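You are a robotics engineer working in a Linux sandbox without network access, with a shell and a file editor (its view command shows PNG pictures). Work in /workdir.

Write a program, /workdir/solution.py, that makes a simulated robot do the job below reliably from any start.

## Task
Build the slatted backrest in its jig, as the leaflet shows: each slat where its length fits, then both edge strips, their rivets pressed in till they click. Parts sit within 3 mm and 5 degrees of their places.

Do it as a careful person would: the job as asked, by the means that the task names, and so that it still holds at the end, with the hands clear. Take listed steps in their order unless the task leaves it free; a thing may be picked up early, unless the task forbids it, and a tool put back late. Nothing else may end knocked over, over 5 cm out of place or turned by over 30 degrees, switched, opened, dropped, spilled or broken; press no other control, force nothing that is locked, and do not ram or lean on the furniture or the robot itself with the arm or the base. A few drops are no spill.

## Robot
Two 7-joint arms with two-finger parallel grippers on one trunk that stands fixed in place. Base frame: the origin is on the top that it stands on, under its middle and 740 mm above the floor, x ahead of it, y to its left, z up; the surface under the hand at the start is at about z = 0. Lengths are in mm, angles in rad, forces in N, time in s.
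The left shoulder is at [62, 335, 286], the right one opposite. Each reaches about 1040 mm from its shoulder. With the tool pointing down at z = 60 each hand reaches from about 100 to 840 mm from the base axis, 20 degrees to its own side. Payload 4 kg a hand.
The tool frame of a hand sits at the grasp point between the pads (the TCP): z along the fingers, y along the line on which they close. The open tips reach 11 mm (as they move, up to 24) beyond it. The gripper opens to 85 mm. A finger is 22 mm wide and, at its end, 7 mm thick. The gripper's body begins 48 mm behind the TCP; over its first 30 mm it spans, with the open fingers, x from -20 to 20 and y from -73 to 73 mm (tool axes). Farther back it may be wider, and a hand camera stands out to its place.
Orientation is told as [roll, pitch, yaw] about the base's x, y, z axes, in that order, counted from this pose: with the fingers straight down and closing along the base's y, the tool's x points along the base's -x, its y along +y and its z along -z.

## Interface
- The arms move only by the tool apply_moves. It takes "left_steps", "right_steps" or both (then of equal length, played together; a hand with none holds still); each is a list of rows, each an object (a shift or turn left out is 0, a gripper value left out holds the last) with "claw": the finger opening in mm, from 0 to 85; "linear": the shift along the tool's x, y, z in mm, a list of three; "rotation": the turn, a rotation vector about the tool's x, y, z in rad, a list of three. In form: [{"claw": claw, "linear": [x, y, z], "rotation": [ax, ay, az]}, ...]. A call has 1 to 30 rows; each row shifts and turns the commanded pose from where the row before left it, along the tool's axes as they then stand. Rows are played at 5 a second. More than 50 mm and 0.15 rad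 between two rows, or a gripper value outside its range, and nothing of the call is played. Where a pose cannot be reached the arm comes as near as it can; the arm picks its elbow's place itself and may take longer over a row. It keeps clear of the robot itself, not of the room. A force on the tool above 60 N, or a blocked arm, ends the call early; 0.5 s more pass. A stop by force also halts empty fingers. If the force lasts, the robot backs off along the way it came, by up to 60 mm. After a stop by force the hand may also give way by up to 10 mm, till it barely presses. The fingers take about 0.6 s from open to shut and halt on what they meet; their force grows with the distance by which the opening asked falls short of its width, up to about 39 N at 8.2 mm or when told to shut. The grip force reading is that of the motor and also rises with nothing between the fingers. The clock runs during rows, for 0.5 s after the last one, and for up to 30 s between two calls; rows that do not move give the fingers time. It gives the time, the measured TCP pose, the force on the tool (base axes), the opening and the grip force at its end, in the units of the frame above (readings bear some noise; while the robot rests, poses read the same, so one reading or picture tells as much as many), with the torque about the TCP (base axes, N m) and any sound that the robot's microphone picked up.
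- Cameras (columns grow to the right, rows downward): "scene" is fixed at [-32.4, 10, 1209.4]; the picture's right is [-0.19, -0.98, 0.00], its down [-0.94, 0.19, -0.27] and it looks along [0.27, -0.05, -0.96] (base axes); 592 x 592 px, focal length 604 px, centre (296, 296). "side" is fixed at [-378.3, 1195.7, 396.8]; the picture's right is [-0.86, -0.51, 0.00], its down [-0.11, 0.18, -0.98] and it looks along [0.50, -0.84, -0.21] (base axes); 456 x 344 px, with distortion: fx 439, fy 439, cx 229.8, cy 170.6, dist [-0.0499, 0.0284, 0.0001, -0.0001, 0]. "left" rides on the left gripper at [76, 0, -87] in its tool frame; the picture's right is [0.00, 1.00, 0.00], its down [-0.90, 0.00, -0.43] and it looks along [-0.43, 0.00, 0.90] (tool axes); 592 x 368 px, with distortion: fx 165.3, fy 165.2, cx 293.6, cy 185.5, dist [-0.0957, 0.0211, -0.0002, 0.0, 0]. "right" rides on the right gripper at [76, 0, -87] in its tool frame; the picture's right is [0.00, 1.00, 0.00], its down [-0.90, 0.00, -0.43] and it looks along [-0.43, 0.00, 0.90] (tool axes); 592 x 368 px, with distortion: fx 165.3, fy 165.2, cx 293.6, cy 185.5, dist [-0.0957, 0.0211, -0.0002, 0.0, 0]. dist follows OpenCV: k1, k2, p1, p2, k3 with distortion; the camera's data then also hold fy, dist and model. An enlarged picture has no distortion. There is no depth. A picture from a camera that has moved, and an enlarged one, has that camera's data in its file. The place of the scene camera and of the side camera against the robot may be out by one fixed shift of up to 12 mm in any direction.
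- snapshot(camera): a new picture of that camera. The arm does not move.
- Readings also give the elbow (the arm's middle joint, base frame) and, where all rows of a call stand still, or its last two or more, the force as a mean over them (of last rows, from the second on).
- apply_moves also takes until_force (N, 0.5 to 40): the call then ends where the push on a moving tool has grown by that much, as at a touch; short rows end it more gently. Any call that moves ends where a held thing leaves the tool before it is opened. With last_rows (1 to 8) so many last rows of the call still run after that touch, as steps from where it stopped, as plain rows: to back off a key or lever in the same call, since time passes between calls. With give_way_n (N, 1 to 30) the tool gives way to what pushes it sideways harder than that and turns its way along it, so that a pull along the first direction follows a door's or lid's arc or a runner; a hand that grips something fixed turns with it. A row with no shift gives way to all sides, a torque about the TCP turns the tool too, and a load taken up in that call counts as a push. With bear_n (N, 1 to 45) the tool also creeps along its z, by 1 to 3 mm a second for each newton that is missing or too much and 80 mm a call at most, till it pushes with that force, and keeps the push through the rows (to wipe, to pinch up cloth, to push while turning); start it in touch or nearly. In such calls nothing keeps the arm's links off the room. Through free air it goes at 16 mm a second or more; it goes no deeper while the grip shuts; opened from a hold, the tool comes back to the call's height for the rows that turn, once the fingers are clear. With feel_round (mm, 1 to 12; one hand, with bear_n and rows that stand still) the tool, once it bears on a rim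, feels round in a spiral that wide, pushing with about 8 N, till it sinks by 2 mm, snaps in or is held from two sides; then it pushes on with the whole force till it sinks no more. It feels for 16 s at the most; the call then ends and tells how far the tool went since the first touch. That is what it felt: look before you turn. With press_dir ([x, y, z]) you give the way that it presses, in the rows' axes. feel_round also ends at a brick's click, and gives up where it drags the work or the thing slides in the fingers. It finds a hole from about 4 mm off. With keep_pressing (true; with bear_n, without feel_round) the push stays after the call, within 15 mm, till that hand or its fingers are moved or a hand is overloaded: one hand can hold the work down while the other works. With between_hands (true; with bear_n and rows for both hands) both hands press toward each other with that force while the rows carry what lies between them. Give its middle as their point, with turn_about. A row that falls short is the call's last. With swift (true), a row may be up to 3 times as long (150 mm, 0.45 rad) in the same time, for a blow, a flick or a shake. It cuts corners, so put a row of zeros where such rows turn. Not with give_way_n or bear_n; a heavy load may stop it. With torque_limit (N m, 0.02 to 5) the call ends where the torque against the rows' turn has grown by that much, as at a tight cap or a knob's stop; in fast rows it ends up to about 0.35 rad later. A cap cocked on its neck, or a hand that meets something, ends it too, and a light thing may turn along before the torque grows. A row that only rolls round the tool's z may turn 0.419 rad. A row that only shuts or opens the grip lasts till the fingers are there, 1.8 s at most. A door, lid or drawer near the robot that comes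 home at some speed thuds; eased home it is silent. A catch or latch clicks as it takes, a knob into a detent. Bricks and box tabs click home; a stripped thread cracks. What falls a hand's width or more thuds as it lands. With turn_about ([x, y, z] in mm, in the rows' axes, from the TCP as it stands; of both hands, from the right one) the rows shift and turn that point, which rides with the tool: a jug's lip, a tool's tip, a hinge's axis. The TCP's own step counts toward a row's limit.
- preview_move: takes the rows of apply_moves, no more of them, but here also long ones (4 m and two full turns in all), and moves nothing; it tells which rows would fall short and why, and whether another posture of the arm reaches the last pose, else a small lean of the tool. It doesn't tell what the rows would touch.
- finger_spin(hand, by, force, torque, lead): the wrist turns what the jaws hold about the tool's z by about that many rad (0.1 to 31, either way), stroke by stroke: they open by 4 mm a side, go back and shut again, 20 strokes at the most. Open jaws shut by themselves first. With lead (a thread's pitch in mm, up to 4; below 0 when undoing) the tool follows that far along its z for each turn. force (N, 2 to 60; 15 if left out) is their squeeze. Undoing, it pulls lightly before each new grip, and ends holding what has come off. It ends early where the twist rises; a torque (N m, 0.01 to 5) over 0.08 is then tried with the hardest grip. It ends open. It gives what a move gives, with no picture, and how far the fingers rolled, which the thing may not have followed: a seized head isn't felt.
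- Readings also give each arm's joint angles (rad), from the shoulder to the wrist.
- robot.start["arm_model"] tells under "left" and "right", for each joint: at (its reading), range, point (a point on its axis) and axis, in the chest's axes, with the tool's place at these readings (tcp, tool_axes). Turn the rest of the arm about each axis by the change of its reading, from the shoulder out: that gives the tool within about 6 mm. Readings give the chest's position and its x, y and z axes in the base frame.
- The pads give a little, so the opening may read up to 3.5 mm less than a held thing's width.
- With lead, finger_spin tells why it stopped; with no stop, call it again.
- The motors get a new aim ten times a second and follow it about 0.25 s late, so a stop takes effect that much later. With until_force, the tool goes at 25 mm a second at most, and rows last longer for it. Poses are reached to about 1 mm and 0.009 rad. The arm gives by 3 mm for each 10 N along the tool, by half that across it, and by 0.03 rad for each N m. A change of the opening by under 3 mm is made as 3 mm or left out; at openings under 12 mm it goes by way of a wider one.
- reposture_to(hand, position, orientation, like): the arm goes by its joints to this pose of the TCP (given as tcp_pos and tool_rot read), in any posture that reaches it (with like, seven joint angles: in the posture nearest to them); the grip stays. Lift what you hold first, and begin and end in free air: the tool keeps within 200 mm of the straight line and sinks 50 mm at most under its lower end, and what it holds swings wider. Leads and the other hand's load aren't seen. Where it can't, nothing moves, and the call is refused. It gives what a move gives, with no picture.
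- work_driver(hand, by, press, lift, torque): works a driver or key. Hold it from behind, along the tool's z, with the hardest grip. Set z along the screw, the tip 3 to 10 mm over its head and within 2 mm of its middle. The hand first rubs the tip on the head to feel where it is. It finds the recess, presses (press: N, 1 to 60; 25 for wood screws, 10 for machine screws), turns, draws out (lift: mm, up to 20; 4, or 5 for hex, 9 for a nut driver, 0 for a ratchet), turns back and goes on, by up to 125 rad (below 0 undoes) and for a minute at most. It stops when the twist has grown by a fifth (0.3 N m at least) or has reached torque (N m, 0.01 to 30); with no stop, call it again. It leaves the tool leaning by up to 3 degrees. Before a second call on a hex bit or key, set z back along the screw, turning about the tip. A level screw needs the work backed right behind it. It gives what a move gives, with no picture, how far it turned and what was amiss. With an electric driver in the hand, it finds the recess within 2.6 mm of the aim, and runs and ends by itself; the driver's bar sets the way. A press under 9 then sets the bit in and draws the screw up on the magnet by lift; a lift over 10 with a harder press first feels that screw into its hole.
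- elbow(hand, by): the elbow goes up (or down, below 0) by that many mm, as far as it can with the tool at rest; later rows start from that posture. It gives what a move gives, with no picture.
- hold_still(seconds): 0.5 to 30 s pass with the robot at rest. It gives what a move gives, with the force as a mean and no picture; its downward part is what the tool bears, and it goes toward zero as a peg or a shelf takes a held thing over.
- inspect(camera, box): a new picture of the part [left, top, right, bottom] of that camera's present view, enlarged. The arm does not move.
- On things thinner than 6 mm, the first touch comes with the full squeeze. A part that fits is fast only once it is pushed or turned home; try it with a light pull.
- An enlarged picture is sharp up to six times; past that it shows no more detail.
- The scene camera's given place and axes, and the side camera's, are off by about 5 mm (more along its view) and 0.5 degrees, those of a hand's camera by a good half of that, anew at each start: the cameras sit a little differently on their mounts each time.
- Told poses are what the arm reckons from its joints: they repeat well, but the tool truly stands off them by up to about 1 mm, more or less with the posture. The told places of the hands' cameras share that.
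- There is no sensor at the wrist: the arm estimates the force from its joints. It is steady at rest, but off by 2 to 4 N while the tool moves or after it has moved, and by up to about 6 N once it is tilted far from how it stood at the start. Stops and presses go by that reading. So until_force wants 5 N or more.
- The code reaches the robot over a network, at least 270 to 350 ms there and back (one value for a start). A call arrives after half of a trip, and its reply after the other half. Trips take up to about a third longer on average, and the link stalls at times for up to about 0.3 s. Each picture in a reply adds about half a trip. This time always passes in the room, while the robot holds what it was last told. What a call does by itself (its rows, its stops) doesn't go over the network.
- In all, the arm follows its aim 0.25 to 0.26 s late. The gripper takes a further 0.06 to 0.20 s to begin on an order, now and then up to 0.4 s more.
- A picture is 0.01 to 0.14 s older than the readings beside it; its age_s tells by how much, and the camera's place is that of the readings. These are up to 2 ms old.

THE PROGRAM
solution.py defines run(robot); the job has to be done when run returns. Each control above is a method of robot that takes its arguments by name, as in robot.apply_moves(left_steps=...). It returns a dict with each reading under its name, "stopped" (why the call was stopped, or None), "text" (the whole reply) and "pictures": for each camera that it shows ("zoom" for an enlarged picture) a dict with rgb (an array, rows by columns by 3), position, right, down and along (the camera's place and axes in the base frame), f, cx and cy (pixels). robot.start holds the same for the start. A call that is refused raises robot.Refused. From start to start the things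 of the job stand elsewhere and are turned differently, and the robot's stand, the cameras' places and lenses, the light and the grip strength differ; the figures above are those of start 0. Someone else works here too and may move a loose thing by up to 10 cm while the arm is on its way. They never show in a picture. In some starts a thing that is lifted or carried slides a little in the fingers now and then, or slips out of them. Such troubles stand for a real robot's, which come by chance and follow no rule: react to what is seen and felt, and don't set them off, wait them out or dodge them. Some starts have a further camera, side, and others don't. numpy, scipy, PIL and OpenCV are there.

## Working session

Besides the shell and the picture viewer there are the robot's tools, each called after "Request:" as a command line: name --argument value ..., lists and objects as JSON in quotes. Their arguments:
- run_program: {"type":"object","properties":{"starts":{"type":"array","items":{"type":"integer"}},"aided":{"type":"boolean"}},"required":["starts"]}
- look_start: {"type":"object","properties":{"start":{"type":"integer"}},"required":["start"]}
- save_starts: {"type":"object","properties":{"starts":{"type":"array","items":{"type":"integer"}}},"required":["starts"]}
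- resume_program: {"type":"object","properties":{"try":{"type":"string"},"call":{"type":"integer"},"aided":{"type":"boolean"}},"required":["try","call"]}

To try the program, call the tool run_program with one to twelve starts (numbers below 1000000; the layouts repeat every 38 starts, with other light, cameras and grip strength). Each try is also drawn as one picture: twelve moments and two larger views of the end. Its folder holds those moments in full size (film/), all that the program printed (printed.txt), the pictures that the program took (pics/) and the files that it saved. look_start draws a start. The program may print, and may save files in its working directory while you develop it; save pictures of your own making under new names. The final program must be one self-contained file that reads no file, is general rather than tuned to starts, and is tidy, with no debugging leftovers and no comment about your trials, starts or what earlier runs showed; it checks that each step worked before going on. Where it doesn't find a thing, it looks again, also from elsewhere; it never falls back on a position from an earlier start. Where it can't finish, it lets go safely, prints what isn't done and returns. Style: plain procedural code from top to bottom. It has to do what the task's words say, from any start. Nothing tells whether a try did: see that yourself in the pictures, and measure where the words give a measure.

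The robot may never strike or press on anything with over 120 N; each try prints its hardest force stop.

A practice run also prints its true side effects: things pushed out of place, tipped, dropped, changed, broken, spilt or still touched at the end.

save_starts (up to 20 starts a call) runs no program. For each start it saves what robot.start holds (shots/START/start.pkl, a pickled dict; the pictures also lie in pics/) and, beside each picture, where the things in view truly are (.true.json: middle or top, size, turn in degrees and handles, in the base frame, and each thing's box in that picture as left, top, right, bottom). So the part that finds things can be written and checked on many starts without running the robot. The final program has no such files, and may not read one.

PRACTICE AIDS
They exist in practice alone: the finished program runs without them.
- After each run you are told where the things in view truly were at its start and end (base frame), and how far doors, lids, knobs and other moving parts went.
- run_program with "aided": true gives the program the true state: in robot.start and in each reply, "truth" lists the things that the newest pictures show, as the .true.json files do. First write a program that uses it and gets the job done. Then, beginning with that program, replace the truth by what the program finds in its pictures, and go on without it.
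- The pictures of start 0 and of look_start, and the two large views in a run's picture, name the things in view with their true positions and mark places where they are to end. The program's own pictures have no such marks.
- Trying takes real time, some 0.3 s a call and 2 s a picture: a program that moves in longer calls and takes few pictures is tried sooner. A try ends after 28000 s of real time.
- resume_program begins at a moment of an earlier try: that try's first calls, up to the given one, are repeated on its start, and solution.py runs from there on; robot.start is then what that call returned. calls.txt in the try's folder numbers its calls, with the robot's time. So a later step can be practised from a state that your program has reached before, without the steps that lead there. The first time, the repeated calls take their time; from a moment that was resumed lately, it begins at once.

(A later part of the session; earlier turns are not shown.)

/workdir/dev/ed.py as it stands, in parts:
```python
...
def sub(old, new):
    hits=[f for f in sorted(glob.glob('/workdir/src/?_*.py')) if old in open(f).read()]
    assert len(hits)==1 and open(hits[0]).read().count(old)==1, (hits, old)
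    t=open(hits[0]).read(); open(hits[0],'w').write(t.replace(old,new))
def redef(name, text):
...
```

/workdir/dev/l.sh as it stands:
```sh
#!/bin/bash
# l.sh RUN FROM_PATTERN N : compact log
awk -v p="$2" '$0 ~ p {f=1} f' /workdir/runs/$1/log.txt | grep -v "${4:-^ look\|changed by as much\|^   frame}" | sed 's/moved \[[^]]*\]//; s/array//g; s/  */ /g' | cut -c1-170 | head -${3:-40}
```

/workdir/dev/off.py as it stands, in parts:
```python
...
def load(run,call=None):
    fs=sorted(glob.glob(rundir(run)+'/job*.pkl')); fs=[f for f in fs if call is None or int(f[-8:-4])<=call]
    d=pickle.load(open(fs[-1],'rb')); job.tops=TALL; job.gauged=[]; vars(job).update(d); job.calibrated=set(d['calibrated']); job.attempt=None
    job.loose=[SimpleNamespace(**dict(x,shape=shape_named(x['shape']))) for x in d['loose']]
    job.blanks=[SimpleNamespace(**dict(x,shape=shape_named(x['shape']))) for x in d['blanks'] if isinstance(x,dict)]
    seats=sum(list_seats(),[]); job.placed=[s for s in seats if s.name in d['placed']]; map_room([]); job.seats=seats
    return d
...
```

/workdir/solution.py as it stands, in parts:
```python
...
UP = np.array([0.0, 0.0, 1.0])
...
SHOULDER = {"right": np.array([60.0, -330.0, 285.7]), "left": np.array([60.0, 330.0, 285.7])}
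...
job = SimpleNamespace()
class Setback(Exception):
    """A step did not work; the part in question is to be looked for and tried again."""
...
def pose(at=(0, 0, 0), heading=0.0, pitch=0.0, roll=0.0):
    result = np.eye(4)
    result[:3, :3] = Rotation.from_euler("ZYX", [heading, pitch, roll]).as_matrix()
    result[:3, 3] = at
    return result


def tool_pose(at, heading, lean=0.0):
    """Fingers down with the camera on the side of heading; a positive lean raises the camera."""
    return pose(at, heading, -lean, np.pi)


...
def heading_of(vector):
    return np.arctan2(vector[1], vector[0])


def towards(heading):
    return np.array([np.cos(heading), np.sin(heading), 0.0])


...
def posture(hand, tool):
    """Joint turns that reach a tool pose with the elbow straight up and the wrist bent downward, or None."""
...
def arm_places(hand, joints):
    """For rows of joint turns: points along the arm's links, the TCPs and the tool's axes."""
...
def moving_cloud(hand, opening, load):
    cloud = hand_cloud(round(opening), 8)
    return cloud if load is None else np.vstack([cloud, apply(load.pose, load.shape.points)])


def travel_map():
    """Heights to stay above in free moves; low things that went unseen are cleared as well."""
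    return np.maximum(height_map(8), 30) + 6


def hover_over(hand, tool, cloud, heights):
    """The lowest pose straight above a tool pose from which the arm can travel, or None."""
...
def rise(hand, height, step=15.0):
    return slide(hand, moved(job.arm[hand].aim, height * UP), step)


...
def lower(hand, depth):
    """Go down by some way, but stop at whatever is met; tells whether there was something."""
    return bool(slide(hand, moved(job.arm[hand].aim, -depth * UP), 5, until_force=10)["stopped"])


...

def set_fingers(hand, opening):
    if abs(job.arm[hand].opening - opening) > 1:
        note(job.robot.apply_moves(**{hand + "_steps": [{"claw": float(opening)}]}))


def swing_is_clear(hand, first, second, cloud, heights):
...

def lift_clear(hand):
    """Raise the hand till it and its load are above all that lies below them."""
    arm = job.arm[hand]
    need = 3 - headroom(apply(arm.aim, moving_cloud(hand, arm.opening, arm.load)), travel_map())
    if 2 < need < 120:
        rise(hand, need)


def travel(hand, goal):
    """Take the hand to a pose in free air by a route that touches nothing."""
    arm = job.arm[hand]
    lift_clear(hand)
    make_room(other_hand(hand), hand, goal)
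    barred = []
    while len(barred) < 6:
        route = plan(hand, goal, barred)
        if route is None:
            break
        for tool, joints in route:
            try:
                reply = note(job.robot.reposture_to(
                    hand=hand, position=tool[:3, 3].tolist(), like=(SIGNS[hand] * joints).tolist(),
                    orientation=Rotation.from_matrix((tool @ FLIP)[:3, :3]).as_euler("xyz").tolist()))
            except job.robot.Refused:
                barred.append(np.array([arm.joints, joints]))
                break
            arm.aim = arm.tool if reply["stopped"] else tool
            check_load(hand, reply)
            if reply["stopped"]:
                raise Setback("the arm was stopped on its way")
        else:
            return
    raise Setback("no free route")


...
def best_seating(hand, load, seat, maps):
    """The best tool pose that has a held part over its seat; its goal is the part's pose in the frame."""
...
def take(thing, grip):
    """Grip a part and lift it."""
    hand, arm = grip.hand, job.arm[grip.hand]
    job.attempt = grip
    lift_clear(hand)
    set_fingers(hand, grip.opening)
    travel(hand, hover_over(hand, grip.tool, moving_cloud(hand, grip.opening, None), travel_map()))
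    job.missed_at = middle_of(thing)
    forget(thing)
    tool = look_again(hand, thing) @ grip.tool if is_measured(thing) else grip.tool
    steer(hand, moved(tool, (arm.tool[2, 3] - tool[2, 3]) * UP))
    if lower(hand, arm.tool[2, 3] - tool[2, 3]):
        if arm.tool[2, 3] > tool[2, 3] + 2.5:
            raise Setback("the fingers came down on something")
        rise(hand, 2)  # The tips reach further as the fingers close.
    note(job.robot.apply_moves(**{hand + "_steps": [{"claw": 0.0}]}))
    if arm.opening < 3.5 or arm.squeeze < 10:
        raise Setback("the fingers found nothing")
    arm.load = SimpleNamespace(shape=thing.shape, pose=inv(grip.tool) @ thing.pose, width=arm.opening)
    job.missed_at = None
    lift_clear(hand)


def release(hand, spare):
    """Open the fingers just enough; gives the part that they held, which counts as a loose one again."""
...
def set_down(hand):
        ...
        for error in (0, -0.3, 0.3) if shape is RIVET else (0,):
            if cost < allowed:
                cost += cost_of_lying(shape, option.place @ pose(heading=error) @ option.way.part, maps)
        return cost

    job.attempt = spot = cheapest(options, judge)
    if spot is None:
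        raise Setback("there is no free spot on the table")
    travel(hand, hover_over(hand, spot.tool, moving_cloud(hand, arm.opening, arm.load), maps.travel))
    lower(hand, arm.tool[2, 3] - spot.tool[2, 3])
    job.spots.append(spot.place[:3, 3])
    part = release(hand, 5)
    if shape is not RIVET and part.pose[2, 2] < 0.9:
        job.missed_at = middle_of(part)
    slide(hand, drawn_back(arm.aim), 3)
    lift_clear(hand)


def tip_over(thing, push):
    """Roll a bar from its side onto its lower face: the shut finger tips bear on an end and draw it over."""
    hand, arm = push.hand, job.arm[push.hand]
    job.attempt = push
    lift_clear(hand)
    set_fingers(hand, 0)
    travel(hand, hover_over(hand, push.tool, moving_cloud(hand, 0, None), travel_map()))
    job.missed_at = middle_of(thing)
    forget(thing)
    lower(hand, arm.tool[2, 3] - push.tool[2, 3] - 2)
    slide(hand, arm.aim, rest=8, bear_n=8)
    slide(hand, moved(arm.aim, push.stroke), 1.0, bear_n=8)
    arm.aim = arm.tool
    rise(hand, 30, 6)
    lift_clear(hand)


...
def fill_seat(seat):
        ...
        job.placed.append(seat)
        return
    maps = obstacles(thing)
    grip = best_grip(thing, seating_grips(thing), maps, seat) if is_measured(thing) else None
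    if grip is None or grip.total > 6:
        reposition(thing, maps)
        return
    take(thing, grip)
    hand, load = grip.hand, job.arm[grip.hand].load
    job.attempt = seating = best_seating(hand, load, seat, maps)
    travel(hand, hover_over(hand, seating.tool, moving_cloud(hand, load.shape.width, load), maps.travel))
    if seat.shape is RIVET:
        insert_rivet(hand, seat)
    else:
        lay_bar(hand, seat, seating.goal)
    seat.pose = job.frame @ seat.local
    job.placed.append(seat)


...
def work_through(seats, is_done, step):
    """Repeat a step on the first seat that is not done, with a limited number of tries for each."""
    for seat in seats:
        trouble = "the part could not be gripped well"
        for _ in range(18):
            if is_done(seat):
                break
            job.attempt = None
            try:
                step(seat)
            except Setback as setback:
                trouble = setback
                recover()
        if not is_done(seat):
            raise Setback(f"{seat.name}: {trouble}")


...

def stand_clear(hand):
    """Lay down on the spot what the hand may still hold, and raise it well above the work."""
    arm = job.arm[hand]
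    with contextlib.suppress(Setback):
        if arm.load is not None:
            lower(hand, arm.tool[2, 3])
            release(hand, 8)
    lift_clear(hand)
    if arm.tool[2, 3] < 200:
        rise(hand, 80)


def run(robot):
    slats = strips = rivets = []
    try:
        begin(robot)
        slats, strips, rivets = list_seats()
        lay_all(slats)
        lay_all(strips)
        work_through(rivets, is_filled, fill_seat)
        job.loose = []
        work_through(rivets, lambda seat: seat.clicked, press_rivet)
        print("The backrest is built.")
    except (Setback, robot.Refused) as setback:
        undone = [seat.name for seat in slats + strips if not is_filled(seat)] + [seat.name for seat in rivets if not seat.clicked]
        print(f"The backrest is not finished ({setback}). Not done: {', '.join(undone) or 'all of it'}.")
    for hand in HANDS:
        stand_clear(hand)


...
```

```bash
cd /workdir; for d in runs/046_*; do echo $d $(grep -h '^events' $d/printed.txt | cut -c1-700); done; dev/l.sh 046_start63 '== rivet 4' 70 '^ look\|changed by as much\|^   frame\|^  part\|^    fit'
```

```text
runs/046_start63 events strip 2: does not lie where it was seen; strip 2: does not lie in its seat; rivet 1: does not lie where it was seen; rivet 1: does not lie where it was seen; rivet 1: does not lie where it was seen; rivet 1: does not lie where it was seen; rivet 1: the rivet does not stand in its; rivet 2: no hand gets a grip on the part; rivet 4: does not lie where it was seen; rivet 4: does not lie where it was seen clicks 4 1628 s real 127 cpu
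runs/046_start64 events slat 3: does not lie where it was seen; strip 2: does not lie in its seat; rivet 1: does not lie where it was seen; rivet 2: does not lie where it was seen clicks 4 1602 s real 99 cpu
runs/046_start66 events rivet 2: turned in the fingers clicks 4 1442 s real 76 cpu
runs/046_start67 events rivet 4: the rivet does not go into the clicks 4 1976 s real 76 cpu
runs/046_start68 events clicks 4 1477 s real 84 cpu
runs/046_start69 events slat 1: slipped; strip 2: slipped; rivet 1: the rivet does not stand in its clicks 4 1480 s real 94 cpu
runs/046_start70 events slat 7: does not lie where it was seen; strip 1: slipped; strip 2: does not lie in its seat; rivet 1: does not lie where it was seen; rivet 3: slipped clicks 4 1460 s real 74 cpu
runs/046_start71 events slat 1: does not lie where it was seen clicks 4 1694 s real 87 cpu
runs/046_start72 events rivet 1: does not lie where it was seen; rivet 2: does not lie where it was seen clicks 4 1690 s real 85 cpu
runs/046_start74 events strip 2: does not lie where it was seen clicks 4 1565 s real 100 cpu
runs/046_start75 events clicks 4 1604 s real 91 cpu
runs/046_start78 events slat 1: does not lie where it was seen; strip 2: does not lie in its seat; rivet 1: does not lie where it was seen; rivet 1: the rivet does not stand in its clicks 4 1494 s real 87 cpu
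== rivet 4 pic 170 call 575 t 1043.1
 plan left [([400., 330., 340., -19., 0., 180.]), ([195., 558., 340., 59., 0., 180.]), ([211., 585., 110., 90., 0., 180.])] 4.8
 plan left [([ 211., 585., 135., 90., 0., -180.]), ([225., 630., 110., 0., 0., 180.])] 0.1
!! examine Setback: the part does not lie where it was seen pic 172 t 1066.5
!!!! rivet 4 the part does not lie where it was seen pic 172 t 1066.5
== rivet 4 pic 172 call 582 t 1066.5
 plan left [([186., 563., 340., 1., 0., 180.]), ([400., 330., 340., 0., 0., 180.]), ([647., 701., 91., 90., -17., 180.])] 2.0
!! examine Setback: the part does not lie where it was seen pic 174 t 1085.9
!!!! rivet 4 the part does not lie where it was seen pic 174 t 1085.9
== rivet 4 pic 174 call 588 t 1085.9
 plan left [([613., 641., 107., 113., -34., 180.]), ([330., -35., 340., 90., 0., 180.])] 0.1
 plan left [([ 388., 239., 220., -106., 0., -180.]), ([ 158., -164., 110., -135., 0., -180.])] 0.1
examined rivet [ 103.18 -261.51 7.86 -47.33 -2.32 0.68] 0.98/1.00 cpu 1.2
took rivet right cost 7.8/8.2 [ 119.64 -255.88 25.9 42.67 31.51 180. ] open 35 width 23.9 36.1 t 1193.3
 plan right [([ 120., -254., 110., 43., 32., 180.]), ([ 525., -330., 70., 60., 0., 180.])] 0.1
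set down right cost 5.4/5.4 [ 525. -330. 30.84 60. 0. 180. ] open 0 [ 516.84 -330.9 9.02 -31.29 -2.1 31.93] cpu 2.9 t 1208.6
== rivet 4 pic 189 call 639 t 1208.6
examined rivet [ 517.17 -331.15 7.81 -32.02 -1.16 -0.28] 0.99/1.00 cpu 1.1
took rivet right cost 1.0/1.0 [ 516.7 -330.86 26.62 -32.02 0. 180. ] open 26 width 14.8 35.4 t 1228.0
 plan right [([ 405., -330., 75., -90., 17., 180.]), ([ 405., -330., 65., -90., 17., 180.])] 0.1
set down right cost 3.5/4.0 [ 405. -330. 27.07 -90. 17.19 180. ] open 0 [ 404.99 -325.13 8.57 -89.87 16.15 -0.57] cpu 2.7 t 1241.3
== rivet 4 pic 192 call 657 t 1241.3
examined rivet [ 405.09 -325.58 8.3 -90.26 17.27 -0.68] 1.00/1.00 cpu 1.1
took rivet left cost 1.1/1.3 [ 405.15 -312.86 26.15 -90.26 -40.73 -180. ] open 26 width 14.8 35.7 t 1267.0
 plan left [([ 175., -74., 130., -96., 0., -180.]), ([ 245., 118., 77., -121., 32., -180.])] 0.3
 touch True [249.9 117.5 69. ] [2. 0.1 0.7]
 touch True [242.6 119.7 58.7] [ 3.6 -1. 0.2]
== press rivet 1 pic 199 call 687 t 1292.5
 plan left [([ 473., -122., 118., 0., 0., 180.]), ([ 473., -122., 73., 0., 0., 180.])] 0.1
 touch True [ 472.9 -121.6 65.2] [ 0.8 -0.6 -0.1]
 reply 1314.7 ['heard: snap']
pressed rivet 1 left cost 0.0/0.0 [ 472.82 -121.58 64.48 0. 0. 180. ] open 0 t 1316.5
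== press rivet 2 pic 199 call 701 t 1316.5
 touch True [ 250.7 -158.6 65.3] [ 0.5 0.1 -1.4]
 reply 1332.0 ['heard: snap']
pressed rivet 2 left cost 0.0/0.0 [ 250.65 -158.37 64.48 0. 0. 180. ] open 0 t 1333.8
== press rivet 3 pic 199 call 712 t 1333.8
 touch True [474. 90.4 65.4] [ 0.1 -0.9 -0.8]
 reply 1347.9 ['heard: snap']
pressed rivet 3 left cost 0.0/0.0 [473.78 90.62 64.48 0. 0. 180. ] open 0 t 1349.5
== press rivet 4 pic 199 call 721 t 1349.5
 plan right [([ 400., -330., 340., 0., 0., 180.]), ([252., 129., 73., 0., 0., 180.])] 0.1
 touch False [252.2 129.9 65.2] [ 1. -2. 5.6]
 reply 1374.8 ['heard: snap']
pressed rivet 4 right cost 0.0/0.0 [251.95 129.42 64.48 0. 0. 180. ] open 0 t 1376.5
```

```bash
cd /workdir; cat /tmp/st.py; python /tmp/st.py 046; dev/l.sh 046_start67 '== rivet 4' 70 '^ look\|changed by as much\|^   frame\|^  part'
```

```text
import re,glob
import numpy as np
for d in sorted(glob.glob('runs/'+__import__('sys').argv[1]+'_*')):
    t=open(d+'/log.txt').read()
    out=[]
    for blk in re.split(r'\n== ',t):
        if blk.startswith('rivet') and 'touch' in blk:
            T=re.findall(r'touch (\w+) \[\s*([-\d.]+)\s+([-\d.]+)\s+([-\d.]+)',blk)
            z0=float(T[0][3]); sh=re.findall(r'fit strip.* ([\d.]+)/',blk)
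            fin=re.findall(r'fit rivet.* ([\d.]+)/',blk)[-3:]
            out.append(blk[6]+':'+','.join(f'{a[0]}{z0-float(a[3]):.1f}'.replace('True','T').replace('False','F') for a in T[1:])+f' s{min(sh)}'+('!' if '!!!!' in blk else ''))
    print(d[5:],' | '.join(out))
046_start63 1:F10.4 s0.75! | 2:F10.5 s0.91 | 3:F12.6 s0.87 | 4:T10.3 s0.95
046_start64 1:F11.9 s0.90 | 2:F11.5 s0.88 | 3:F11.3 s0.98 | 4:F11.8 s0.85
046_start66 1:F11.7 s0.84 | 2:F11.8 s0.80 | 3:T10.0 s0.94 | 4:F11.8 s0.90
046_start67 1:F11.6 s0.85 | 2:F11.9 s0.91 | 3:F10.8 s0.97 | 4:T2.8,T7.8,T7.9,T8.1,T8.6,T8.2,T8.2,T8.4,T8.0,T7.9,T8.8,T8.2,T8.1,T8.2,T8.9 s0.92! | 4:F11.5 s0.96
046_start68 1:F12.3 s0.86 | 2:F12.3 s0.85 | 3:F12.7 s0.98 | 4:F11.6 s0.93
046_start69 1:F11.6 s0.72! | 2:F12.1 s0.94 | 3:F11.0 s0.90 | 4:F11.8 s0.84
046_start70 1:F11.8 s0.87 | 2:F11.7 s0.91 | 3:F12.3 s0.94 | 4:T9.5 s0.95
046_start71 1:T8.2,T9.7 s0.85 | 2:F12.2 s0.81 | 3:T9.2 s0.93 | 4:F12.5 s0.95
046_start72 1:F12.1 s0.92 | 2:F11.6 s0.93 | 3:T8.4,T8.0,T8.3,T7.8,T8.3,F11.9 s0.88 | 4:F11.4 s0.88
046_start74 1:F11.3 s0.95 | 2:F11.8 s0.91 | 3:F13.4 s0.92 | 4:T10.7 s0.89
046_start75 1:F10.9 s0.94 | 2:F11.4 s0.90 | 3:F10.2 s0.75 | 4:F11.3 s0.95
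046_start78 1:T9.2 s0.75! | 2:F10.6 s0.95 | 3:F12.3 s0.96 | 4:F11.0 s0.87
== rivet 4 pic 159 call 544 t 978.6
 plan right [([ 480., -330., 130., -96., 0., -180.]), ([ 492., -461., 110., -113., 0., 180.])] 0.2
examined rivet [ 468.52 -533.74 7.91 162.84 -3.36 0.12] 0.95/1.00 cpu 1.1
 fit rivet pics [161] [ 469.77 -533.33 8.19 162.79 -3.04 0.12] 1.00/1.00
took rivet right cost 1.0/1.0 [ 469.05 -533.91 26.71 -17.16 0. 180. ] open 26 width 14.7 49.3 t 1007.4
 plan right [([ 435., -390., 76., 90., -20., 180.]), ([ 435., -390., 66., 90., -20., 180.])] 0.1
set down right cost 4.1/4.1 [ 435. -390. 27.2 90. -20.05 180. ] open 0 [ 434.94 -383.35 9.36 -90.02 16.75 0.23] cpu 2.3 t 1025.4
== rivet 4 pic 162 call 565 t 1025.4
examined rivet [ 433.88 -383.61 8.3 -89.94 17.32 -2.21] 1.00/1.00 cpu 1.1
 plan left [([400., 330., 340., -0., 0., 180.]), ([ 434., -369., 63., -90., -49., 180.])] 0.2
 fit rivet pics [164] [ 435.71 -382.49 8.76 -89.78 17.79 -2.16] 1.00/1.00
took rivet left cost 0.7/0.8 [ 433.86 -368.54 24.21 -89.94 -48.68 180. ] open 26 width 14.3 49.1 t 1061.2
 plan left [([ 436., -368., 88., -90., -48., 180.]), ([ 161., 5., 90., -104., 0., 180.]), ([ 243., 122., 79., -137., 24., 180.])] 0.3
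 fit rivet pics [165] [ 250.78 127.84 60.9 95.53 89.44 -129.53] 0.98/1.00
 fit strip pics [165] [363.75 110.83 23.66 -9.44 0.03 0.03] 0.95/0.88
 fit rivet pics [166] [257.4 123.9 65.72 134.96 89.76 -90.12] 0.98/1.00
 fit strip pics [166] [363.11 110.33 23.66 -9.52 0.01 0.01] 0.99/0.96
 touch True [250. 118.8 71.4] [-1.4 -1.2 0.6]
 fit rivet pics [167] [ 257.06 124.32 53.64 94.56 89.78 -130.52] 0.98/1.00
 fit strip pics [167] [363.62 110.57 23.66 -9.64 0.03 0.01] 0.92/0.88
 touch True [242.3 121.4 68.6] [-0.1 -0.6 -1.9]
 fit rivet pics [168] [ 249.66 127.22 50.25 87.87 89.05 -137.21] 1.00/1.00
 fit strip pics [168] [362.18 111.02 23.66 -9.6 -0. 0.01] 1.00/1.00
 touch True [243.9 124.1 63.6] [ 0.1 -1.7 0.6]
 touch True [245.6 124. 63.5] [-3.2 -2. -1.5]
 touch True [242.4 124. 63.3] [-1.3 -0.2 0.4]
 touch True [245.4 125.1 62.8] [-0.9 -1.9 0. ]
 touch True [243.1 124.7 63.2] [ 0.1 0.5 -0.3]
 touch True [243.8 123.2 63.2] [0.7 0.3 0.2]
 touch True [244.7 123.2 63. ] [ 0.2 -2.2 0.1]
 touch True [246.5 123.1 63.4] [-2. 0.5 0.4]
 touch True [247. 123.8 63.5] [-3.7 3. 1.2]
 touch True [246.2 125.1 62.6] [ 0.2 -2.6 1.3]
 touch True [241.9 125.3 63.2] [ 2.2 -0.4 0.8]
 touch True [241.2 124.5 63.3] [ 3.1 -0.5 -0.5]
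 touch True [241.7 121.9 63.2] [-0.2 0. 0.5]
 touch True [244. 124.1 62.5] [-0.4 -0.2 0.6]
!!!! rivet 4 the rivet does not go into the frame pic 169 t 1199.0
 plan left [([ 194., -68., 130., -161., 0., 180.]), ([ 165., -180., 63., 180., -49., 180.])] 0.2
set down left cost 4.1/4.1 [ 165. -180. 24.9 180. -48.7 180. ] open 0 [ 150.48 -180.23 10.08 178.84 18.48 -2.38] cpu 2.3 t 1219.2
== rivet 4 pic 169 call 698 t 1219.2
 plan left [([ 220., -180., 136., 180., 0., 180.]), ([ 220., -180., 111., 180., 0., 180.])] 0.1
examined rivet [ 147.94 -179.96 8.31 -179.99 17.78 -2.02] 0.99/1.00 cpu 1.2
 fit rivet pics [171] [ 148.95 -180.2 8.09 -179.97 17.46 -2.02] 0.98/1.00
took rivet left cost 0.9/3.7 [ 161.73 -179.95 25.34 -179.99 -44.22 -180. ] open 26 width 14.3 49.1 t 1240.5
 plan left [([ 294., -19., 130., -146., 0., -180.]), ([ 248., 118., 78., -107., 28., 180.])] 0.2
 fit rivet pics [172] [ 251.52 127.35 60.49 -103.9 89.6 1.45] 0.98/1.00
 fit strip pics [172] [361.74 111.58 23.66 -9.68 0.04 0.02] 0.97/0.93
 fit rivet pics [173] [ 257.31 128.26 65.69 80.6 89.63 -174.1 ] 1.00/1.00
 fit strip pics [173] [361.6 111.15 23.66 -9.71 0.01 -0. ] 0.99/0.97
 touch True [253.8 119.5 70.2] [-0.3 0.4 1.9]
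 fit rivet pics [174] [ 257.4 128.26 53.36 -147.04 89.69 -41.77] 1.00/1.00
 fit strip pics [174] [361.57 111.94 23.66 -9.73 0.06 0.03] 0.96/0.97
 touch False [246. 118.9 58.7] [ 0.3 -0.2 0.8]
 fit rivet pics [175] [250.68 130.34 36.65 75.49 85.71 75.49] 0.95/1.00
 fit rivet pics [175] [250.6 130.09 36.85 76.99 86.17 76.99] 0.95/1.00
 fit rivet pics [175] [250.84 131.23 42.82 17.9 87.83 17.9 ] 0.28/1.00
== press rivet 1 pic 176 call 729 t 1269.1
 plan left [([223., -57., 130., -67., 0., 180.]), ([ 473., -121., 73., 0., 0., 180.])] 0.1
 touch True [ 472.9 -120.8 65.4] [-1.5 -1.3 -0.5]
 reply 1289.6 ['heard: snap']
pressed rivet 1 left cost 0.0/0.0 [ 473. -120.63 64.46 0. 0. 180. ] open 0 t 1291.3
== press rivet 2 pic 176 call 741 t 1291.3
 touch True [ 251.6 -158.7 65.4] [ 1.2 -2. 1.3]
 reply 1305.0 ['heard: snap']
pressed rivet 2 left cost 0.0/0.0 [ 250.97 -158.25 64.46 0. 0. 180. ] open 0 t 1306.7
== press rivet 3 pic 176 call 750 t 1306.7
 touch True [472.8 91.2 65.4] [0.9 0.4 1.1]
 reply 1324.5 ['heard: snap']
pressed rivet 3 left cost 0.0/0.0 [473.17 91.57 64.46 0. 0. 180. ] open 0 t 1326.4
```

```bash
cd /workdir; for s in 63 64 70 78; do echo "--- $s"; awk '/== strip 2/{f=1} /== rivet 1/{f=0} f' runs/046_start$s/log.txt | grep -v '^ look\|changed by as much\|^  part\|plan ' | sed 's/array//g; s/  */ /g' | cut -c1-170 | grep -B7 -A9 '!!!! strip 2 the part does not lie in its seat'; done
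```

```text
--- 63
 touch True [376.5 107.2 53.2] [ 0.4 0.5 -0.1]
 fit strip pics [110, 111] [362.45 110.15 25.43 170.14 -0.02 -0.1 ] moved [ 0.31 -0.52 1.3 -0.08 0.16 -0. ] 0.84/1.00
 frame [362.75 -14.87 23.82 -0.19 0. 0. ] 0.7
 misfit [0.71 1.65] [ -0.7 -0.1 1.61 179.99 -0.02 -0.1 ]
 fit strip pics [112, 113] [361.9 110.44 26.98 170.25 1.04 0.02] moved [ 0.6 -0.19 1.55 0.11 1.06 0.12] 0.78/0.64
 frame [362.69 -14.91 23.98 -0.21 0.03 0.03] 0.0
 misfit [1.27 5.25] [ -1.29 0.14 2.94 -179.88 1.07 0.04]
!!!! strip 2 the part does not lie in its seat pic 114 t 557.4
== strip 2 pic 114 call 337 t 559.5
 frame [361.88 -15.23 23.97 -0.14 0.03 0.08] 0.1
examined strip [361.78 109.66 24.02 170.12 -0.08 -0.79] 0.95/0.81 cpu 0.9
 misfit [0.44 0.52] [ -0.39 -0.18 0.34 179.93 -0.08 -0.79]
 frame [362.3 -14.98 23.43 -0.26 -0.06 0.01] 0.9
 fit strip pics [117, 118] [ 361.37 -139.46 24.38 9.58 -0.18 1.96] moved [-0.27 0.57 0.97 0.18 -0.12 1.96] 0.95/0.90
 misfit [0.9 1.23] [-0.27 0.57 0.97 0.18 -0.12 1.96]
 fit strip pics [117, 118] [362.25 109.35 24.39 -9.85 -0.14 0.88] moved [-0.49 -0.77 0.95 0.07 -0.08 0.86] 0.91/0.98
 misfit [0.82 1.13] [-0.49 -0.77 0.95 0.07 -0.08 0.86]
--- 64
 touch True [389.6 104.7 53.2] [ 1. -1.9 -1.5]
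 fit strip pics [116, 117] [361.6 108.87 25.54 -9.19 0.19 0. ] moved [-0.11 0.16 -0.4 -0.1 0.06 0. ] 0.97/1.00
 frame [361.91 -16.28 24.08 0.3 0.01 0.03] 0.8
 misfit [0.52 1.78] [ 0.31 0.21 1.4 0.17 0.18 -0.02]
 fit strip pics [118, 119] [362.22 109.11 26.49 -9.54 -1.35 -0.21] moved [ 0.57 0.34 0.96 -0.35 -1.53 -0.21] 0.89/0.52
 frame [362.27 -16.23 24.08 0.33 0.04 0. ] 0.7
 misfit [0.8 5.39] [ 0.61 0.45 2.41 -0.21 -1.39 -0.21]
!!!! strip 2 the part does not lie in its seat pic 120 t 599.7
== strip 2 pic 120 call 351 t 599.7
 frame [361.66 -16.49 24.28 0.14 -0.01 -0.12] 0.1
examined strip [361.97 108.27 23.87 -9.83 0.01 -2.39] 0.94/0.95 cpu 1.3
 misfit [0.9 0.01] [ 0.65 -0.14 -0.01 -0.31 0.01 -2.39]
 frame [361.51 -16.23 23.82 0.12 0.05 -0.01] 0.9
 fit strip pics [123, 124] [ 361.7 -140.57 24.21 10.03 0.03 0.6 ] moved [ 0.05 0.67 0.36 0.25 -0.02 0.61] 0.87/1.00
 misfit [1.19 0.41] [ 0.05 0.67 0.36 0.25 -0.02 0.61]
 fit strip pics [123, 124] [361.81 108.88 23.03 -9.96 -0.19 -0.93] moved [ 0.53 0.21 -0.76 -0.41 -0.24 -0.9 ] 0.94/0.97
 misfit [ 0.99 -0.26] [ 0.53 0.21 -0.76 -0.41 -0.24 -0.9 ]
--- 70
 touch True [372.9 107.9 52. ] [-0.7 0.7 1.9]
 fit strip pics [117, 118] [360.78 109.07 27.01 -9.37 -0.32 -0.22] moved [-0.68 0.2 2.5 0.09 -0.2 0. ] 0.99/0.00
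 frame [362.71 -16.42 24.16 0.33 -0.01 0.02] 0.0
 misfit [1.22 3.47] [-1.27 0.29 2.81 -0.04 -0.31 -0.25]
 fit strip pics [119, 120] [360.3 109.4 27.38 -9.35 -0.26 -0.11] moved [-0.52 0.25 0.37 0.02 0.06 0.12] 0.98/0.00
 frame [362.55 -16.26 24.25 0.32 -0.01 0.02] 0.8
 misfit [1.56 3.63] [-1.64 0.4 3.09 -0.01 -0.25 -0.13]
!!!! strip 2 the part does not lie in its seat pic 121 t 586.6
== strip 2 pic 121 call 349 t 586.6
 frame [363.32 -15.83 24.13 0.35 -0. 0.01] 0.1
examined strip [361.46 109.24 23.04 170.71 0.09 1.24] 0.95/0.79 cpu 3.0
 misfit [ 1.09 -0.92] [ -1.08 -0.1 -1.12 -179.98 0.09 1.24]
 frame [362.59 -16.06 24.35 0.4 0.05 0.04] 0.0
 fit strip pics [124, 125] [ 363.15 -141.16 23.96 10.24 -0.13 0.88] moved [-0.32 -0.05 -0.3 0.18 -0.17 0.83] 0.93/1.00
 misfit [0.48 0.07] [-0.32 -0.05 -0.3 0.18 -0.17 0.83]
 fit strip pics [124, 125] [360.56 109. 24.15 -9.28 0.09 -1.64] moved [-1.16 -0.12 -0.3 -0.02 0.03 -1.68] 0.99/1.00
 misfit [ 1.17 -0.22] [-1.16 -0.12 -0.3 -0.02 0.03 -1.68]
--- 78
 frame [362.2 -14.17 23.79 -0.01 0. 0. ] 0.0
 misfit [0.77 3.34] [-0.81 0.59 2.96 -0.03 0.18 0.11]
 fit strip pics [119, 120] [360.65 111.65 27.26 -9.73 -1.01 0.31] moved [-0.88 -0.05 0.51 -0.03 -1.2 0.2 ] 0.55/0.26
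 fit strip pics [121] [360.26 111.14 27.09 -9.36 -1.56 0.22] moved [-1.18 -0.62 0.34 0.35 -1.74 0.1 ] 0.90/0.41
 fit strip pics [119, 120] [360.24 111.15 26.73 -9.43 -1.29 0.09] moved [-0.03 0.01 -0.36 -0.08 0.27 -0.13] 0.86/0.72
 frame [362.2 -14.27 23.58 -0.05 -0.02 -0.03] 0.0
 misfit [2.13 5.94] [-2.1 0.06 3.22 0.28 -1.27 0.11]
!!!! strip 2 the part does not lie in its seat pic 122 t 559.0
== strip 2 pic 122 call 352 t 559.0
 frame [361.76 -15.11 23.79 0.01 0.02 0.09] 0.0
examined strip [360.95 109.74 23.69 -9.68 -0.06 0.56] 0.95/0.88 cpu 1.2
 misfit [0.79 0.01] [-0.75 -0.28 -0.13 -0.03 -0.06 0.56]
 frame [361.93 -15.41 23.51 -0.17 -0.08 0.02] 0.8
 fit strip pics [125, 126] [ 360.72 -140.41 24.19 9.53 -0.58 1.09] moved [-0.84 0.14 0.73 0.03 -0.5 1.08] 0.94/1.00
 misfit [0.86 1.81] [-0.84 0.14 0.73 0.03 -0.5 1.08]
 fit strip pics [125, 126] [361.37 109.35 24.12 -9.67 -0.14 0.9 ] moved [-0.87 -0.39 0.56 0.16 -0.07 0.87] 0.92/1.00
 misfit [0.99 0.7 ] [-0.87 -0.39 0.56 0.16 -0.07 0.87]
```

```bash
cd /workdir; cp -r src /tmp/src_046; cat dev/ed.py; cat > /tmp/e1.py <<'EOF'
exec(open('/workdir/dev/ed.py').read())
redef('make_room', '''def approach(hand, tool):
    """Take the hand, with whatever it holds, to right above a pose."""
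    arm = job.arm[hand]
    hover = hover_over(hand, tool, moving_cloud(hand, arm.opening, arm.load), travel_map())
    if hover is None:
        raise Setback("there is no room for the hand")
    travel(hand, hover)


def parking_places(hand):
    """Free poses high up near an arm's foot, from straight ahead of it round to its own side."""
    cloud, heights = moving_cloud(hand, job.arm[hand].opening, None), travel_map()
    tools = [tool_pose(SHOULDER[hand] * [1, 1, 0] + 265 * towards(azimuth) + 340 * UP, azimuth)
             for azimuth in np.radians(np.arange(0, 91, 15)) * np.sign(SHOULDER[hand][1])]
    return [tool for tool in tools if hover_over(hand, tool, cloud, heights) is not None]


def make_room(hand, worker, goal):
    """Swing an idle arm outward if it stands near the way of the other one."""
    way = np.linspace(job.arm[worker].joints, posture(worker, goal), 5)
    links, tcp, _ = arm_places(worker, way)
    busy = np.vstack([links.reshape(-1, 3), tcp])

    def distance(joints):
        links, tcp, _ = arm_places(hand, joints[None])
        return norm(np.vstack([links[0], tcp])[:, None] - busy, axis=2).min()

    if job.parking or distance(job.arm[hand].joints) > 330:
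        return
    options = [(min(distance(posture(hand, tool)), 450) - 10 * abs(heading_of(tool[:3, 0])), tool)
               for tool in parking_places(hand)]
    gap, tool = max(options, key=lambda option: option[0], default=(0, None))
    if gap > distance(job.arm[hand].joints) + 20:
        job.parking = True
        try:
            travel(hand, tool)
        finally:
            job.parking = False
''')
sub('''    lift_clear(hand)
    set_fingers(hand, grip.opening)
    travel(hand, hover_over(hand, grip.tool, moving_cloud(hand, grip.opening, None), travel_map()))
''', '''    set_fingers(hand, grip.opening)
    approach(hand, grip.tool)
''')
sub('''    travel(hand, hover_over(hand, spot.tool, moving_cloud(hand, arm.opening, arm.load), maps.travel))
''', '''    approach(hand, spot.tool)
''')
sub('''    lift_clear(hand)
    set_fingers(hand, 0)
    travel(hand, hover_over(hand, push.tool, moving_cloud(hand, 0, None), travel_map()))
''', '''    set_fingers(hand, 0)
    approach(hand, push.tool)
''')
sub('''    lift_clear(hand)
    set_fingers(hand, 0)
    travel(hand, hover_over(hand, push.tool, moving_cloud(hand, 0, None), maps.travel))
''', '''    set_fingers(hand, 0)
    approach(hand, push.tool)
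''')
sub('''    hand, load = grip.hand, job.arm[grip.hand].load
    job.attempt = seating = best_seating(hand, load, seat, maps)
    travel(hand, hover_over(hand, seating.tool, moving_cloud(hand, load.shape.width, load), maps.travel))
''', '''    hand = grip.hand
    job.attempt = seating = best_seating(hand, job.arm[hand].load, seat, maps)
    approach(hand, seating.tool)
''')
sub('''def set_fingers(hand, opening):
    if abs(job.arm[hand].opening - opening) > 1:
''', '''def set_fingers(hand, opening):
    """Open or shut the empty fingers in free air."""
    lift_clear(hand)
    if abs(job.arm[hand].opening - opening) > 1:
''')
sub('for _ in range(18):', 'for _ in range(30):')
redef('stand_clear', '''def stand_clear(hand):
    """Lay down on the spot what the hand may still hold, and take the hand well away from the work."""
    arm = job.arm[hand]
    with contextlib.suppress(Setback):
        if arm.load is not None:
            lower(hand, arm.tool[2, 3])
            release(hand, 8)
    with contextlib.suppress(Setback):
        lift_clear(hand)
        if arm.tool[2, 3] < 200:
            rise(hand, 80)
            for tool in parking_places(hand)[:1]:
                travel(hand, tool)
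''')
sub('''    except (Setback, robot.Refused) as setback:
''', '''    except Exception as trouble:
''')
sub('''({setback}). Not done''', '''({trouble}). Not done''')
EOF
python /tmp/e1.py; diff -r /tmp/src_046 src; python -m pyflakes solution.py 2>&1 | head; cat dev/build.py
```

```text
import glob
def sub(old, new):
    hits=[f for f in sorted(glob.glob('/workdir/src/?_*.py')) if old in open(f).read()]
    assert len(hits)==1 and open(hits[0]).read().count(old)==1, (hits, old)
    t=open(hits[0]).read(); open(hits[0],'w').write(t.replace(old,new))
def redef(name, text):
    import re
    for f in sorted(glob.glob('/workdir/src/?_*.py')):
        t=open(f).read(); m=re.search(r'^def '+name+r'\(.*?(?=\n\n\n\S|\Z)',t,re.S|re.M)
        if m:
            new=t[:m.start()]+text.strip('\n')+t[m.end():]
            new=re.sub(r'\n{4,}','\n\n\n',new).rstrip('\n')+'\n'; open(f,'w').write(new); return
    raise KeyError(name)
diff -r /tmp/src_046/b_motion.py src/b_motion.py
198a199,200
>     """Open or shut the empty fingers in free air."""
>     lift_clear(hand)
297a300,316
> def approach(hand, tool):
>     """Take the hand, with whatever it holds, to right above a pose."""
>     arm = job.arm[hand]
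>     hover = hover_over(hand, tool, moving_cloud(hand, arm.opening, arm.load), travel_map())
>     if hover is None:
>         raise Setback("there is no room for the hand")
>     travel(hand, hover)
> 
> 
> def parking_places(hand):
>     """Free poses high up near an arm's foot, from straight ahead of it round to its own side."""
>     cloud, heights = moving_cloud(hand, job.arm[hand].opening, None), travel_map()
>     tools = [tool_pose(SHOULDER[hand] * [1, 1, 0] + 265 * towards(azimuth) + 340 * UP, azimuth)
>              for azimuth in np.radians(np.arange(0, 91, 15)) * np.sign(SHOULDER[hand][1])]
>     return [tool for tool in tools if hover_over(hand, tool, cloud, heights) is not None]
> 
> 
310,315c329,330
<     cloud, heights = moving_cloud(hand, job.arm[hand].opening, None), travel_map()
<     options = []
<     for azimuth in np.radians(np.arange(0, 91, 15)) * np.sign(SHOULDER[hand][1]):
<         tool = tool_pose(SHOULDER[hand] * [1, 1, 0] + 265 * towards(azimuth) + 340 * UP, azimuth)
<         if hover_over(hand, tool, cloud, heights) is not None:
<             options.append((min(distance(posture(hand, tool)), 450) - 10 * abs(azimuth), tool))
---
>     options = [(min(distance(posture(hand, tool)), 450) - 10 * abs(heading_of(tool[:3, 0])), tool)
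>                for tool in parking_places(hand)]
diff -r /tmp/src_046/e_grips.py src/e_grips.py
153d152
<     lift_clear(hand)
155c154
<     travel(hand, hover_over(hand, grip.tool, moving_cloud(hand, grip.opening, None), travel_map()))
---
>     approach(hand, grip.tool)
247c246
<     travel(hand, hover_over(hand, spot.tool, moving_cloud(hand, arm.opening, arm.load), maps.travel))
---
>     approach(hand, spot.tool)
261d259
<     lift_clear(hand)
263c261
<     travel(hand, hover_over(hand, push.tool, moving_cloud(hand, 0, None), travel_map()))
---
>     approach(hand, push.tool)
diff -r /tmp/src_046/f_seats.py src/f_seats.py
169d168
<     lift_clear(hand)
171c170
<     travel(hand, hover_over(hand, push.tool, moving_cloud(hand, 0, None), maps.travel))
---
>     approach(hand, push.tool)
diff -r /tmp/src_046/z_run.py src/z_run.py
79,81c79,81
<     hand, load = grip.hand, job.arm[grip.hand].load
<     job.attempt = seating = best_seating(hand, load, seat, maps)
<     travel(hand, hover_over(hand, seating.tool, moving_cloud(hand, load.shape.width, load), maps.travel))
---
>     hand = grip.hand
>     job.attempt = seating = best_seating(hand, job.arm[hand].load, seat, maps)
>     approach(hand, seating.tool)
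118c118
<         for _ in range(18):
---
>         for _ in range(30):
148c148
<     """Lay down on the spot what the hand may still hold, and raise it well above the work."""
---
>     """Lay down on the spot what the hand may still hold, and take the hand well away from the work."""
154,156c154,159
<     lift_clear(hand)
<     if arm.tool[2, 3] < 200:
<         rise(hand, 80)
---
>     with contextlib.suppress(Setback):
>         lift_clear(hand)
>         if arm.tool[2, 3] < 200:
>             rise(hand, 80)
>             for tool in parking_places(hand)[:1]:
>                 travel(hand, tool)
170c173
<     except (Setback, robot.Refused) as setback:
---
>     except Exception as trouble:
172c175
<         print(f"The backrest is not finished ({setback}). Not done: {', '.join(undone) or 'all of it'}.")
---
>         print(f"The backrest is not finished ({trouble}). Not done: {', '.join(undone) or 'all of it'}.")
python3.13: No module named pyflakes
import sys,glob
parts=sorted(glob.glob('/workdir/src/?_*.py'))
text='\n\n'.join(open(f).read() for f in parts)
for f in sys.argv[1:]: text+='\n\n'+open(f'/workdir/dev/{f}.py').read()
compile(text,'solution.py','exec'); open('/workdir/solution.py','w').write(text); print(len(text.split('\n')),'lines')
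```

```bash
cd /workdir; python dev/build.py; cat > dev/unused.py <<'EOF'
import ast, collections
t=ast.parse(open('/workdir/solution.py').read())
loads=collections.Counter(n.id for n in ast.walk(t) if isinstance(n,ast.Name) and isinstance(n.ctx,ast.Load))
for n in t.body:
    names=[]
    if isinstance(n,(ast.FunctionDef,ast.ClassDef)): names=[n.name]
    elif isinstance(n,ast.Assign): names=[x.id for tt in n.targets for x in ast.walk(tt) if isinstance(x,ast.Name)]
    elif isinstance(n,(ast.Import,ast.ImportFrom)): names=[a.asname or a.name for a in n.names]
    for x in names:
        if not loads[x]: print('unused global',x)
    if isinstance(n,ast.FunctionDef):
        L={m.id for m in ast.walk(n) if isinstance(m,ast.Name) and isinstance(m.ctx,ast.Load)}
        S={m.id for m in ast.walk(n) if isinstance(m,ast.Name) and isinstance(m.ctx,ast.Store)}|{a.arg for a in n.args.args}
        if S-L-{'_'}: print(n.name,'unused',S-L-{'_'})
attrs=collections.Counter(n.attr for n in ast.walk(t) if isinstance(n,ast.Attribute) and isinstance(n.ctx,ast.Load))
for n in ast.walk(t):
    if isinstance(n,ast.Call) and (getattr(n.func,'id','') in ('SimpleNamespace','make_shape') or getattr(n.func,'attr','')=='update'):
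        for k in n.keywords:
            if k.arg and not attrs[k.arg]: print('unused field',k.arg,n.lineno)
print(max(len(l) for l in open('/workdir/solution.py')))
EOF
python dev/unused.py; awk 'length>125' solution.py | wc -l; python dev/build.py hooks
```

```text
2045 lines
moving_cloud unused {'hand'}
unused global run
132
10
2165 lines
```

```bash
cd /workdir; sed -i -E 's/moving_cloud\((option\.)?hand, /moving_cloud(/g; s/moving_cloud\(([a-z.\[\]]+opening), None\)/moving_cloud(\1)/g; s/def moving_cloud\(opening, load\)/def moving_cloud(opening, load=None)/' src/*.py; grep -n 'moving_cloud' src/*.py dev/*.py; awk 'length>120 {print FILENAME": "FNR": "$0}' src/*.py
```

```text
src/b_motion.py:99:def moving_cloud(opening, load=None):
src/b_motion.py:235:    cloud, heights = moving_cloud(arm.opening, arm.load), travel_map()
src/b_motion.py:268:    need = 3 - headroom(apply(arm.aim, moving_cloud(arm.opening, arm.load)), travel_map())
src/b_motion.py:303:    hover = hover_over(hand, tool, moving_cloud(arm.opening, arm.load), travel_map())
src/b_motion.py:311:    cloud, heights = moving_cloud(job.arm[hand].opening, None), travel_map()
src/d_find.py:38:        cloud = moving_cloud(arm.opening, None)
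src/e_grips.py:73:    if hover_over(hand, tool, moving_cloud(opening, load), maps.travel) is None:
dev/t5.py:6:    print(' gap',norm(L[0][:,None]-R[0],axis=2).min(),'link room',headroom(L[:,3:]-LINK_RADIUS*UP,job.room_for_links), 'hand room',headroom(apply(job.arm['left'].tool,moving_cloud('left',job.arm['left'].opening,None)),travel_map()))
dev/x6.py:12:    travel(hand, hover_over(hand, push.tool, moving_cloud(hand, 0, None), maps.travel))
src/a_base.py: 235:     pieces += [box((-148.5, 148.5), (-184, 184), [9 - FRAME_HEIGHT]), box((-125, 65), (-238, -212), [12 - FRAME_HEIGHT])]
src/b_motion.py: 12:     twist, flex, spin = heading_of(turn[:, 2]), np.arccos(np.clip(turn[2, 2], -1, 1)), np.arctan2(turn[2, 1], -turn[2, 0])
src/b_motion.py: 253:         if here and (any(abs(joints[route[-2:]] - refused).max() < 0.1 * np.ptp(refused, axis=0).max() for refused in barred)
src/c_vision.py: 197:     ends = [side * points[:, 0] > shape.points[:, 0].max() - np.where(abs(points[:, 1]) < 4, 15, 1.5) for side in (-1, 1)]
src/c_vision.py: 234:         places = lens["f"] * rays * (1 + lens["dist"][0] * square + lens["dist"][1] * square ** 2) + [lens["cx"], lens["cy"]]
src/d_find.py: 65:     second = look(points, height, [first.hand], lambda tool, eye: 30 * max(0, 0.42 - norm(eye - before) / height), showing)
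src/d_find.py: 72:     return sample((image * picture.open).astype(np.float32), project(picture, np.dstack([xs, ys, np.full(xs.shape, z)])))
src/d_find.py: 84:     inside = [np.argwhere(free)[:, ::-1]] + [(place[:2] + ring(150, 16)[:, :2] - MAP_ORIGIN) / 4 for place in job.stands]
src/d_find.py: 93:     job.room, job.room_for_links = (cv2.resize(cv2.dilate(room, disc(margin / 4)), MAP_SIZE, interpolation=cv2.INTER_NEAREST)
src/d_find.py: 102:             picture = look(point, 427, job.calibrated, lambda tool, eye: norm((eye - point - side)[:2]) / 25, point + ring(260, 8))
src/d_find.py: 137:         score = cv2.filter2D(grey, -1, (outer - inner) / (outer - inner).sum()) + cv2.filter2D(wood, -1, middle / middle.sum())
src/d_find.py: 153:         pictures.append(look(points, 250, [hand], lambda tool, eye: 2 * abs(wrap(heading_of(tool[:3, 0]) - azimuth + spin)),
src/d_find.py: 178:                    lambda changes: inv(close_up.told @ nudge(changes)) @ close_up.tool @ np.diag([1, 1 + changes[-1], 1, 1])))
src/d_find.py: 184:     """Measure the frame anew within its play in the jig. Shadows look much like its lips, so several places are tried."""
src/d_find.py: 186:     for guess in [job.frame] + [moved(jig, shift) for shift in sorted(1.3 * box(range(-2, 3), range(-2, 3), [0]), key=norm)[:21]]:
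src/d_find.py: 301:             children = parents + 0.6 * alike * (first - second) + size * rng.normal(0, [6, 6, 6, 0.05, 0.05, 0.15], (200, 6))
src/d_find.py: 366:     return along < 8 + 0.3 * thing.shape.length and aside < 13 and (thing.shape is RIVET or abs(np.sin(heading - own)) < 0.1)
src/d_find.py: 370:     return any(lies_at(other, middle_of(thing), heading_of(thing.pose[:3, 0])) for other in same_colour(thing.shape, things))
src/d_find.py: 393:             if not any(lies_at(thing, patch.centre, patch.heading) for thing in same_colour(kind, found) if is_sure(thing)):
src/d_find.py: 395:                 others = [thing for thing in found + known if is_sure(thing) and not lies_at(thing, patch.centre, patch.heading)]
src/d_find.py: 396:                 guesses = [resting(shape, pose(patch.centre, patch.heading, 0, roll) @ pose(-shape.height / 2 * UP), heights)
src/d_find.py: 403:             found += [thing] * int(locate(showing, thing.shape, thing.pose, (1, 1, 1, 0.01, 0.01, 0.01), 2).share > 0.35)
src/d_find.py: 405:     for patch in nearest_first(pictures, lambda picture: rivet_patches(picture, found + same_colour(RIVET, job.placed))):
src/d_find.py: 410:         twin = thing.shape.colour == "slat" and is_sure(thing) and any(other.shape is thing.shape for other in job.loose)
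src/d_find.py: 427:     backdrop = np.maximum(picture.colours["table"] + picture.colours["wood"], 0.7 * (frame | (1 - uncovered(picture, known))))
src/e_grips.py: 13:                 tool = tool_pose(thing.pose[:3, 3], heading_of(axis), lean) @ pose((offset, 0, 2.5 - tip_reach(shape.width)))
src/e_grips.py: 86:         cost = 0.4 * (1 + np.sign(goal[0, 3]) * -np.cos(heading_of(job.frame[:3, :3].T @ tool[:3, 0]))) * (seat.shape is RIVET)
src/e_grips.py: 97:         seating = best_seating(grip.hand, SimpleNamespace(shape=thing.shape, pose=inv(grip.tool) @ thing.pose), seat, maps)
src/e_grips.py: 197:             cost = (5 * abs(pitch - RIVET_SLANT) if shape is RIVET else 80 * abs(pitch)) + 15 * on_back * (0.95 - abs(roll))
src/e_grips.py: 208:     lying = SimpleNamespace(shape=shape, pose=on_table(shape, pose(where[:3, 3], heading, RIVET_SLANT * (shape is RIVET), roll)))
src/e_grips.py: 225:     costs = (norm((spots - job.frame[:3, 3])[:, :2], axis=1) / 150 + norm((spots - arm.tool[:3, 3])[:, :2], axis=1) / 600
src/e_grips.py: 227:     for way, heading in itertools.product(attitudes(hand), np.arange(0, 2 * np.pi, np.pi / (6 if shape is RIVET else 12))):
src/e_grips.py: 230:         options += [SimpleNamespace(cost=cost + way.cost + 1.5 * (not has_room), hand=hand, way=way, place=moved(turn, spot))
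src/e_grips.py: 231:                     for spot, cost, fits, has_room in zip(spots, costs, free[under].all(1), roomy[under].all(1)) if fits]
src/f_seats.py: 8:     slats = [seat(f"slat {k + 1}", SLATS[k], pose((POCKET_PITCH * (3 - k), 0, -POCKET_DEPTH), np.pi / 2)) for k in range(7)]
src/f_seats.py: 162:     options = [SimpleNamespace(cost=4 * abs(lean), hand=hand, tool=tool_pose(top, heading, lean) @ pose((0, 0, -tip_reach(0))))
src/f_seats.py: 163:                for hand in job.calibrated for heading in np.arange(16) * np.pi / 8 for lean in (0, 0.18, -0.18, 0.36, -0.36)]
src/z_run.py: 174:         undone = [seat.name for seat in slats + strips if not is_filled(seat)] + [seat.name for seat in rivets if not seat.clicked]
```

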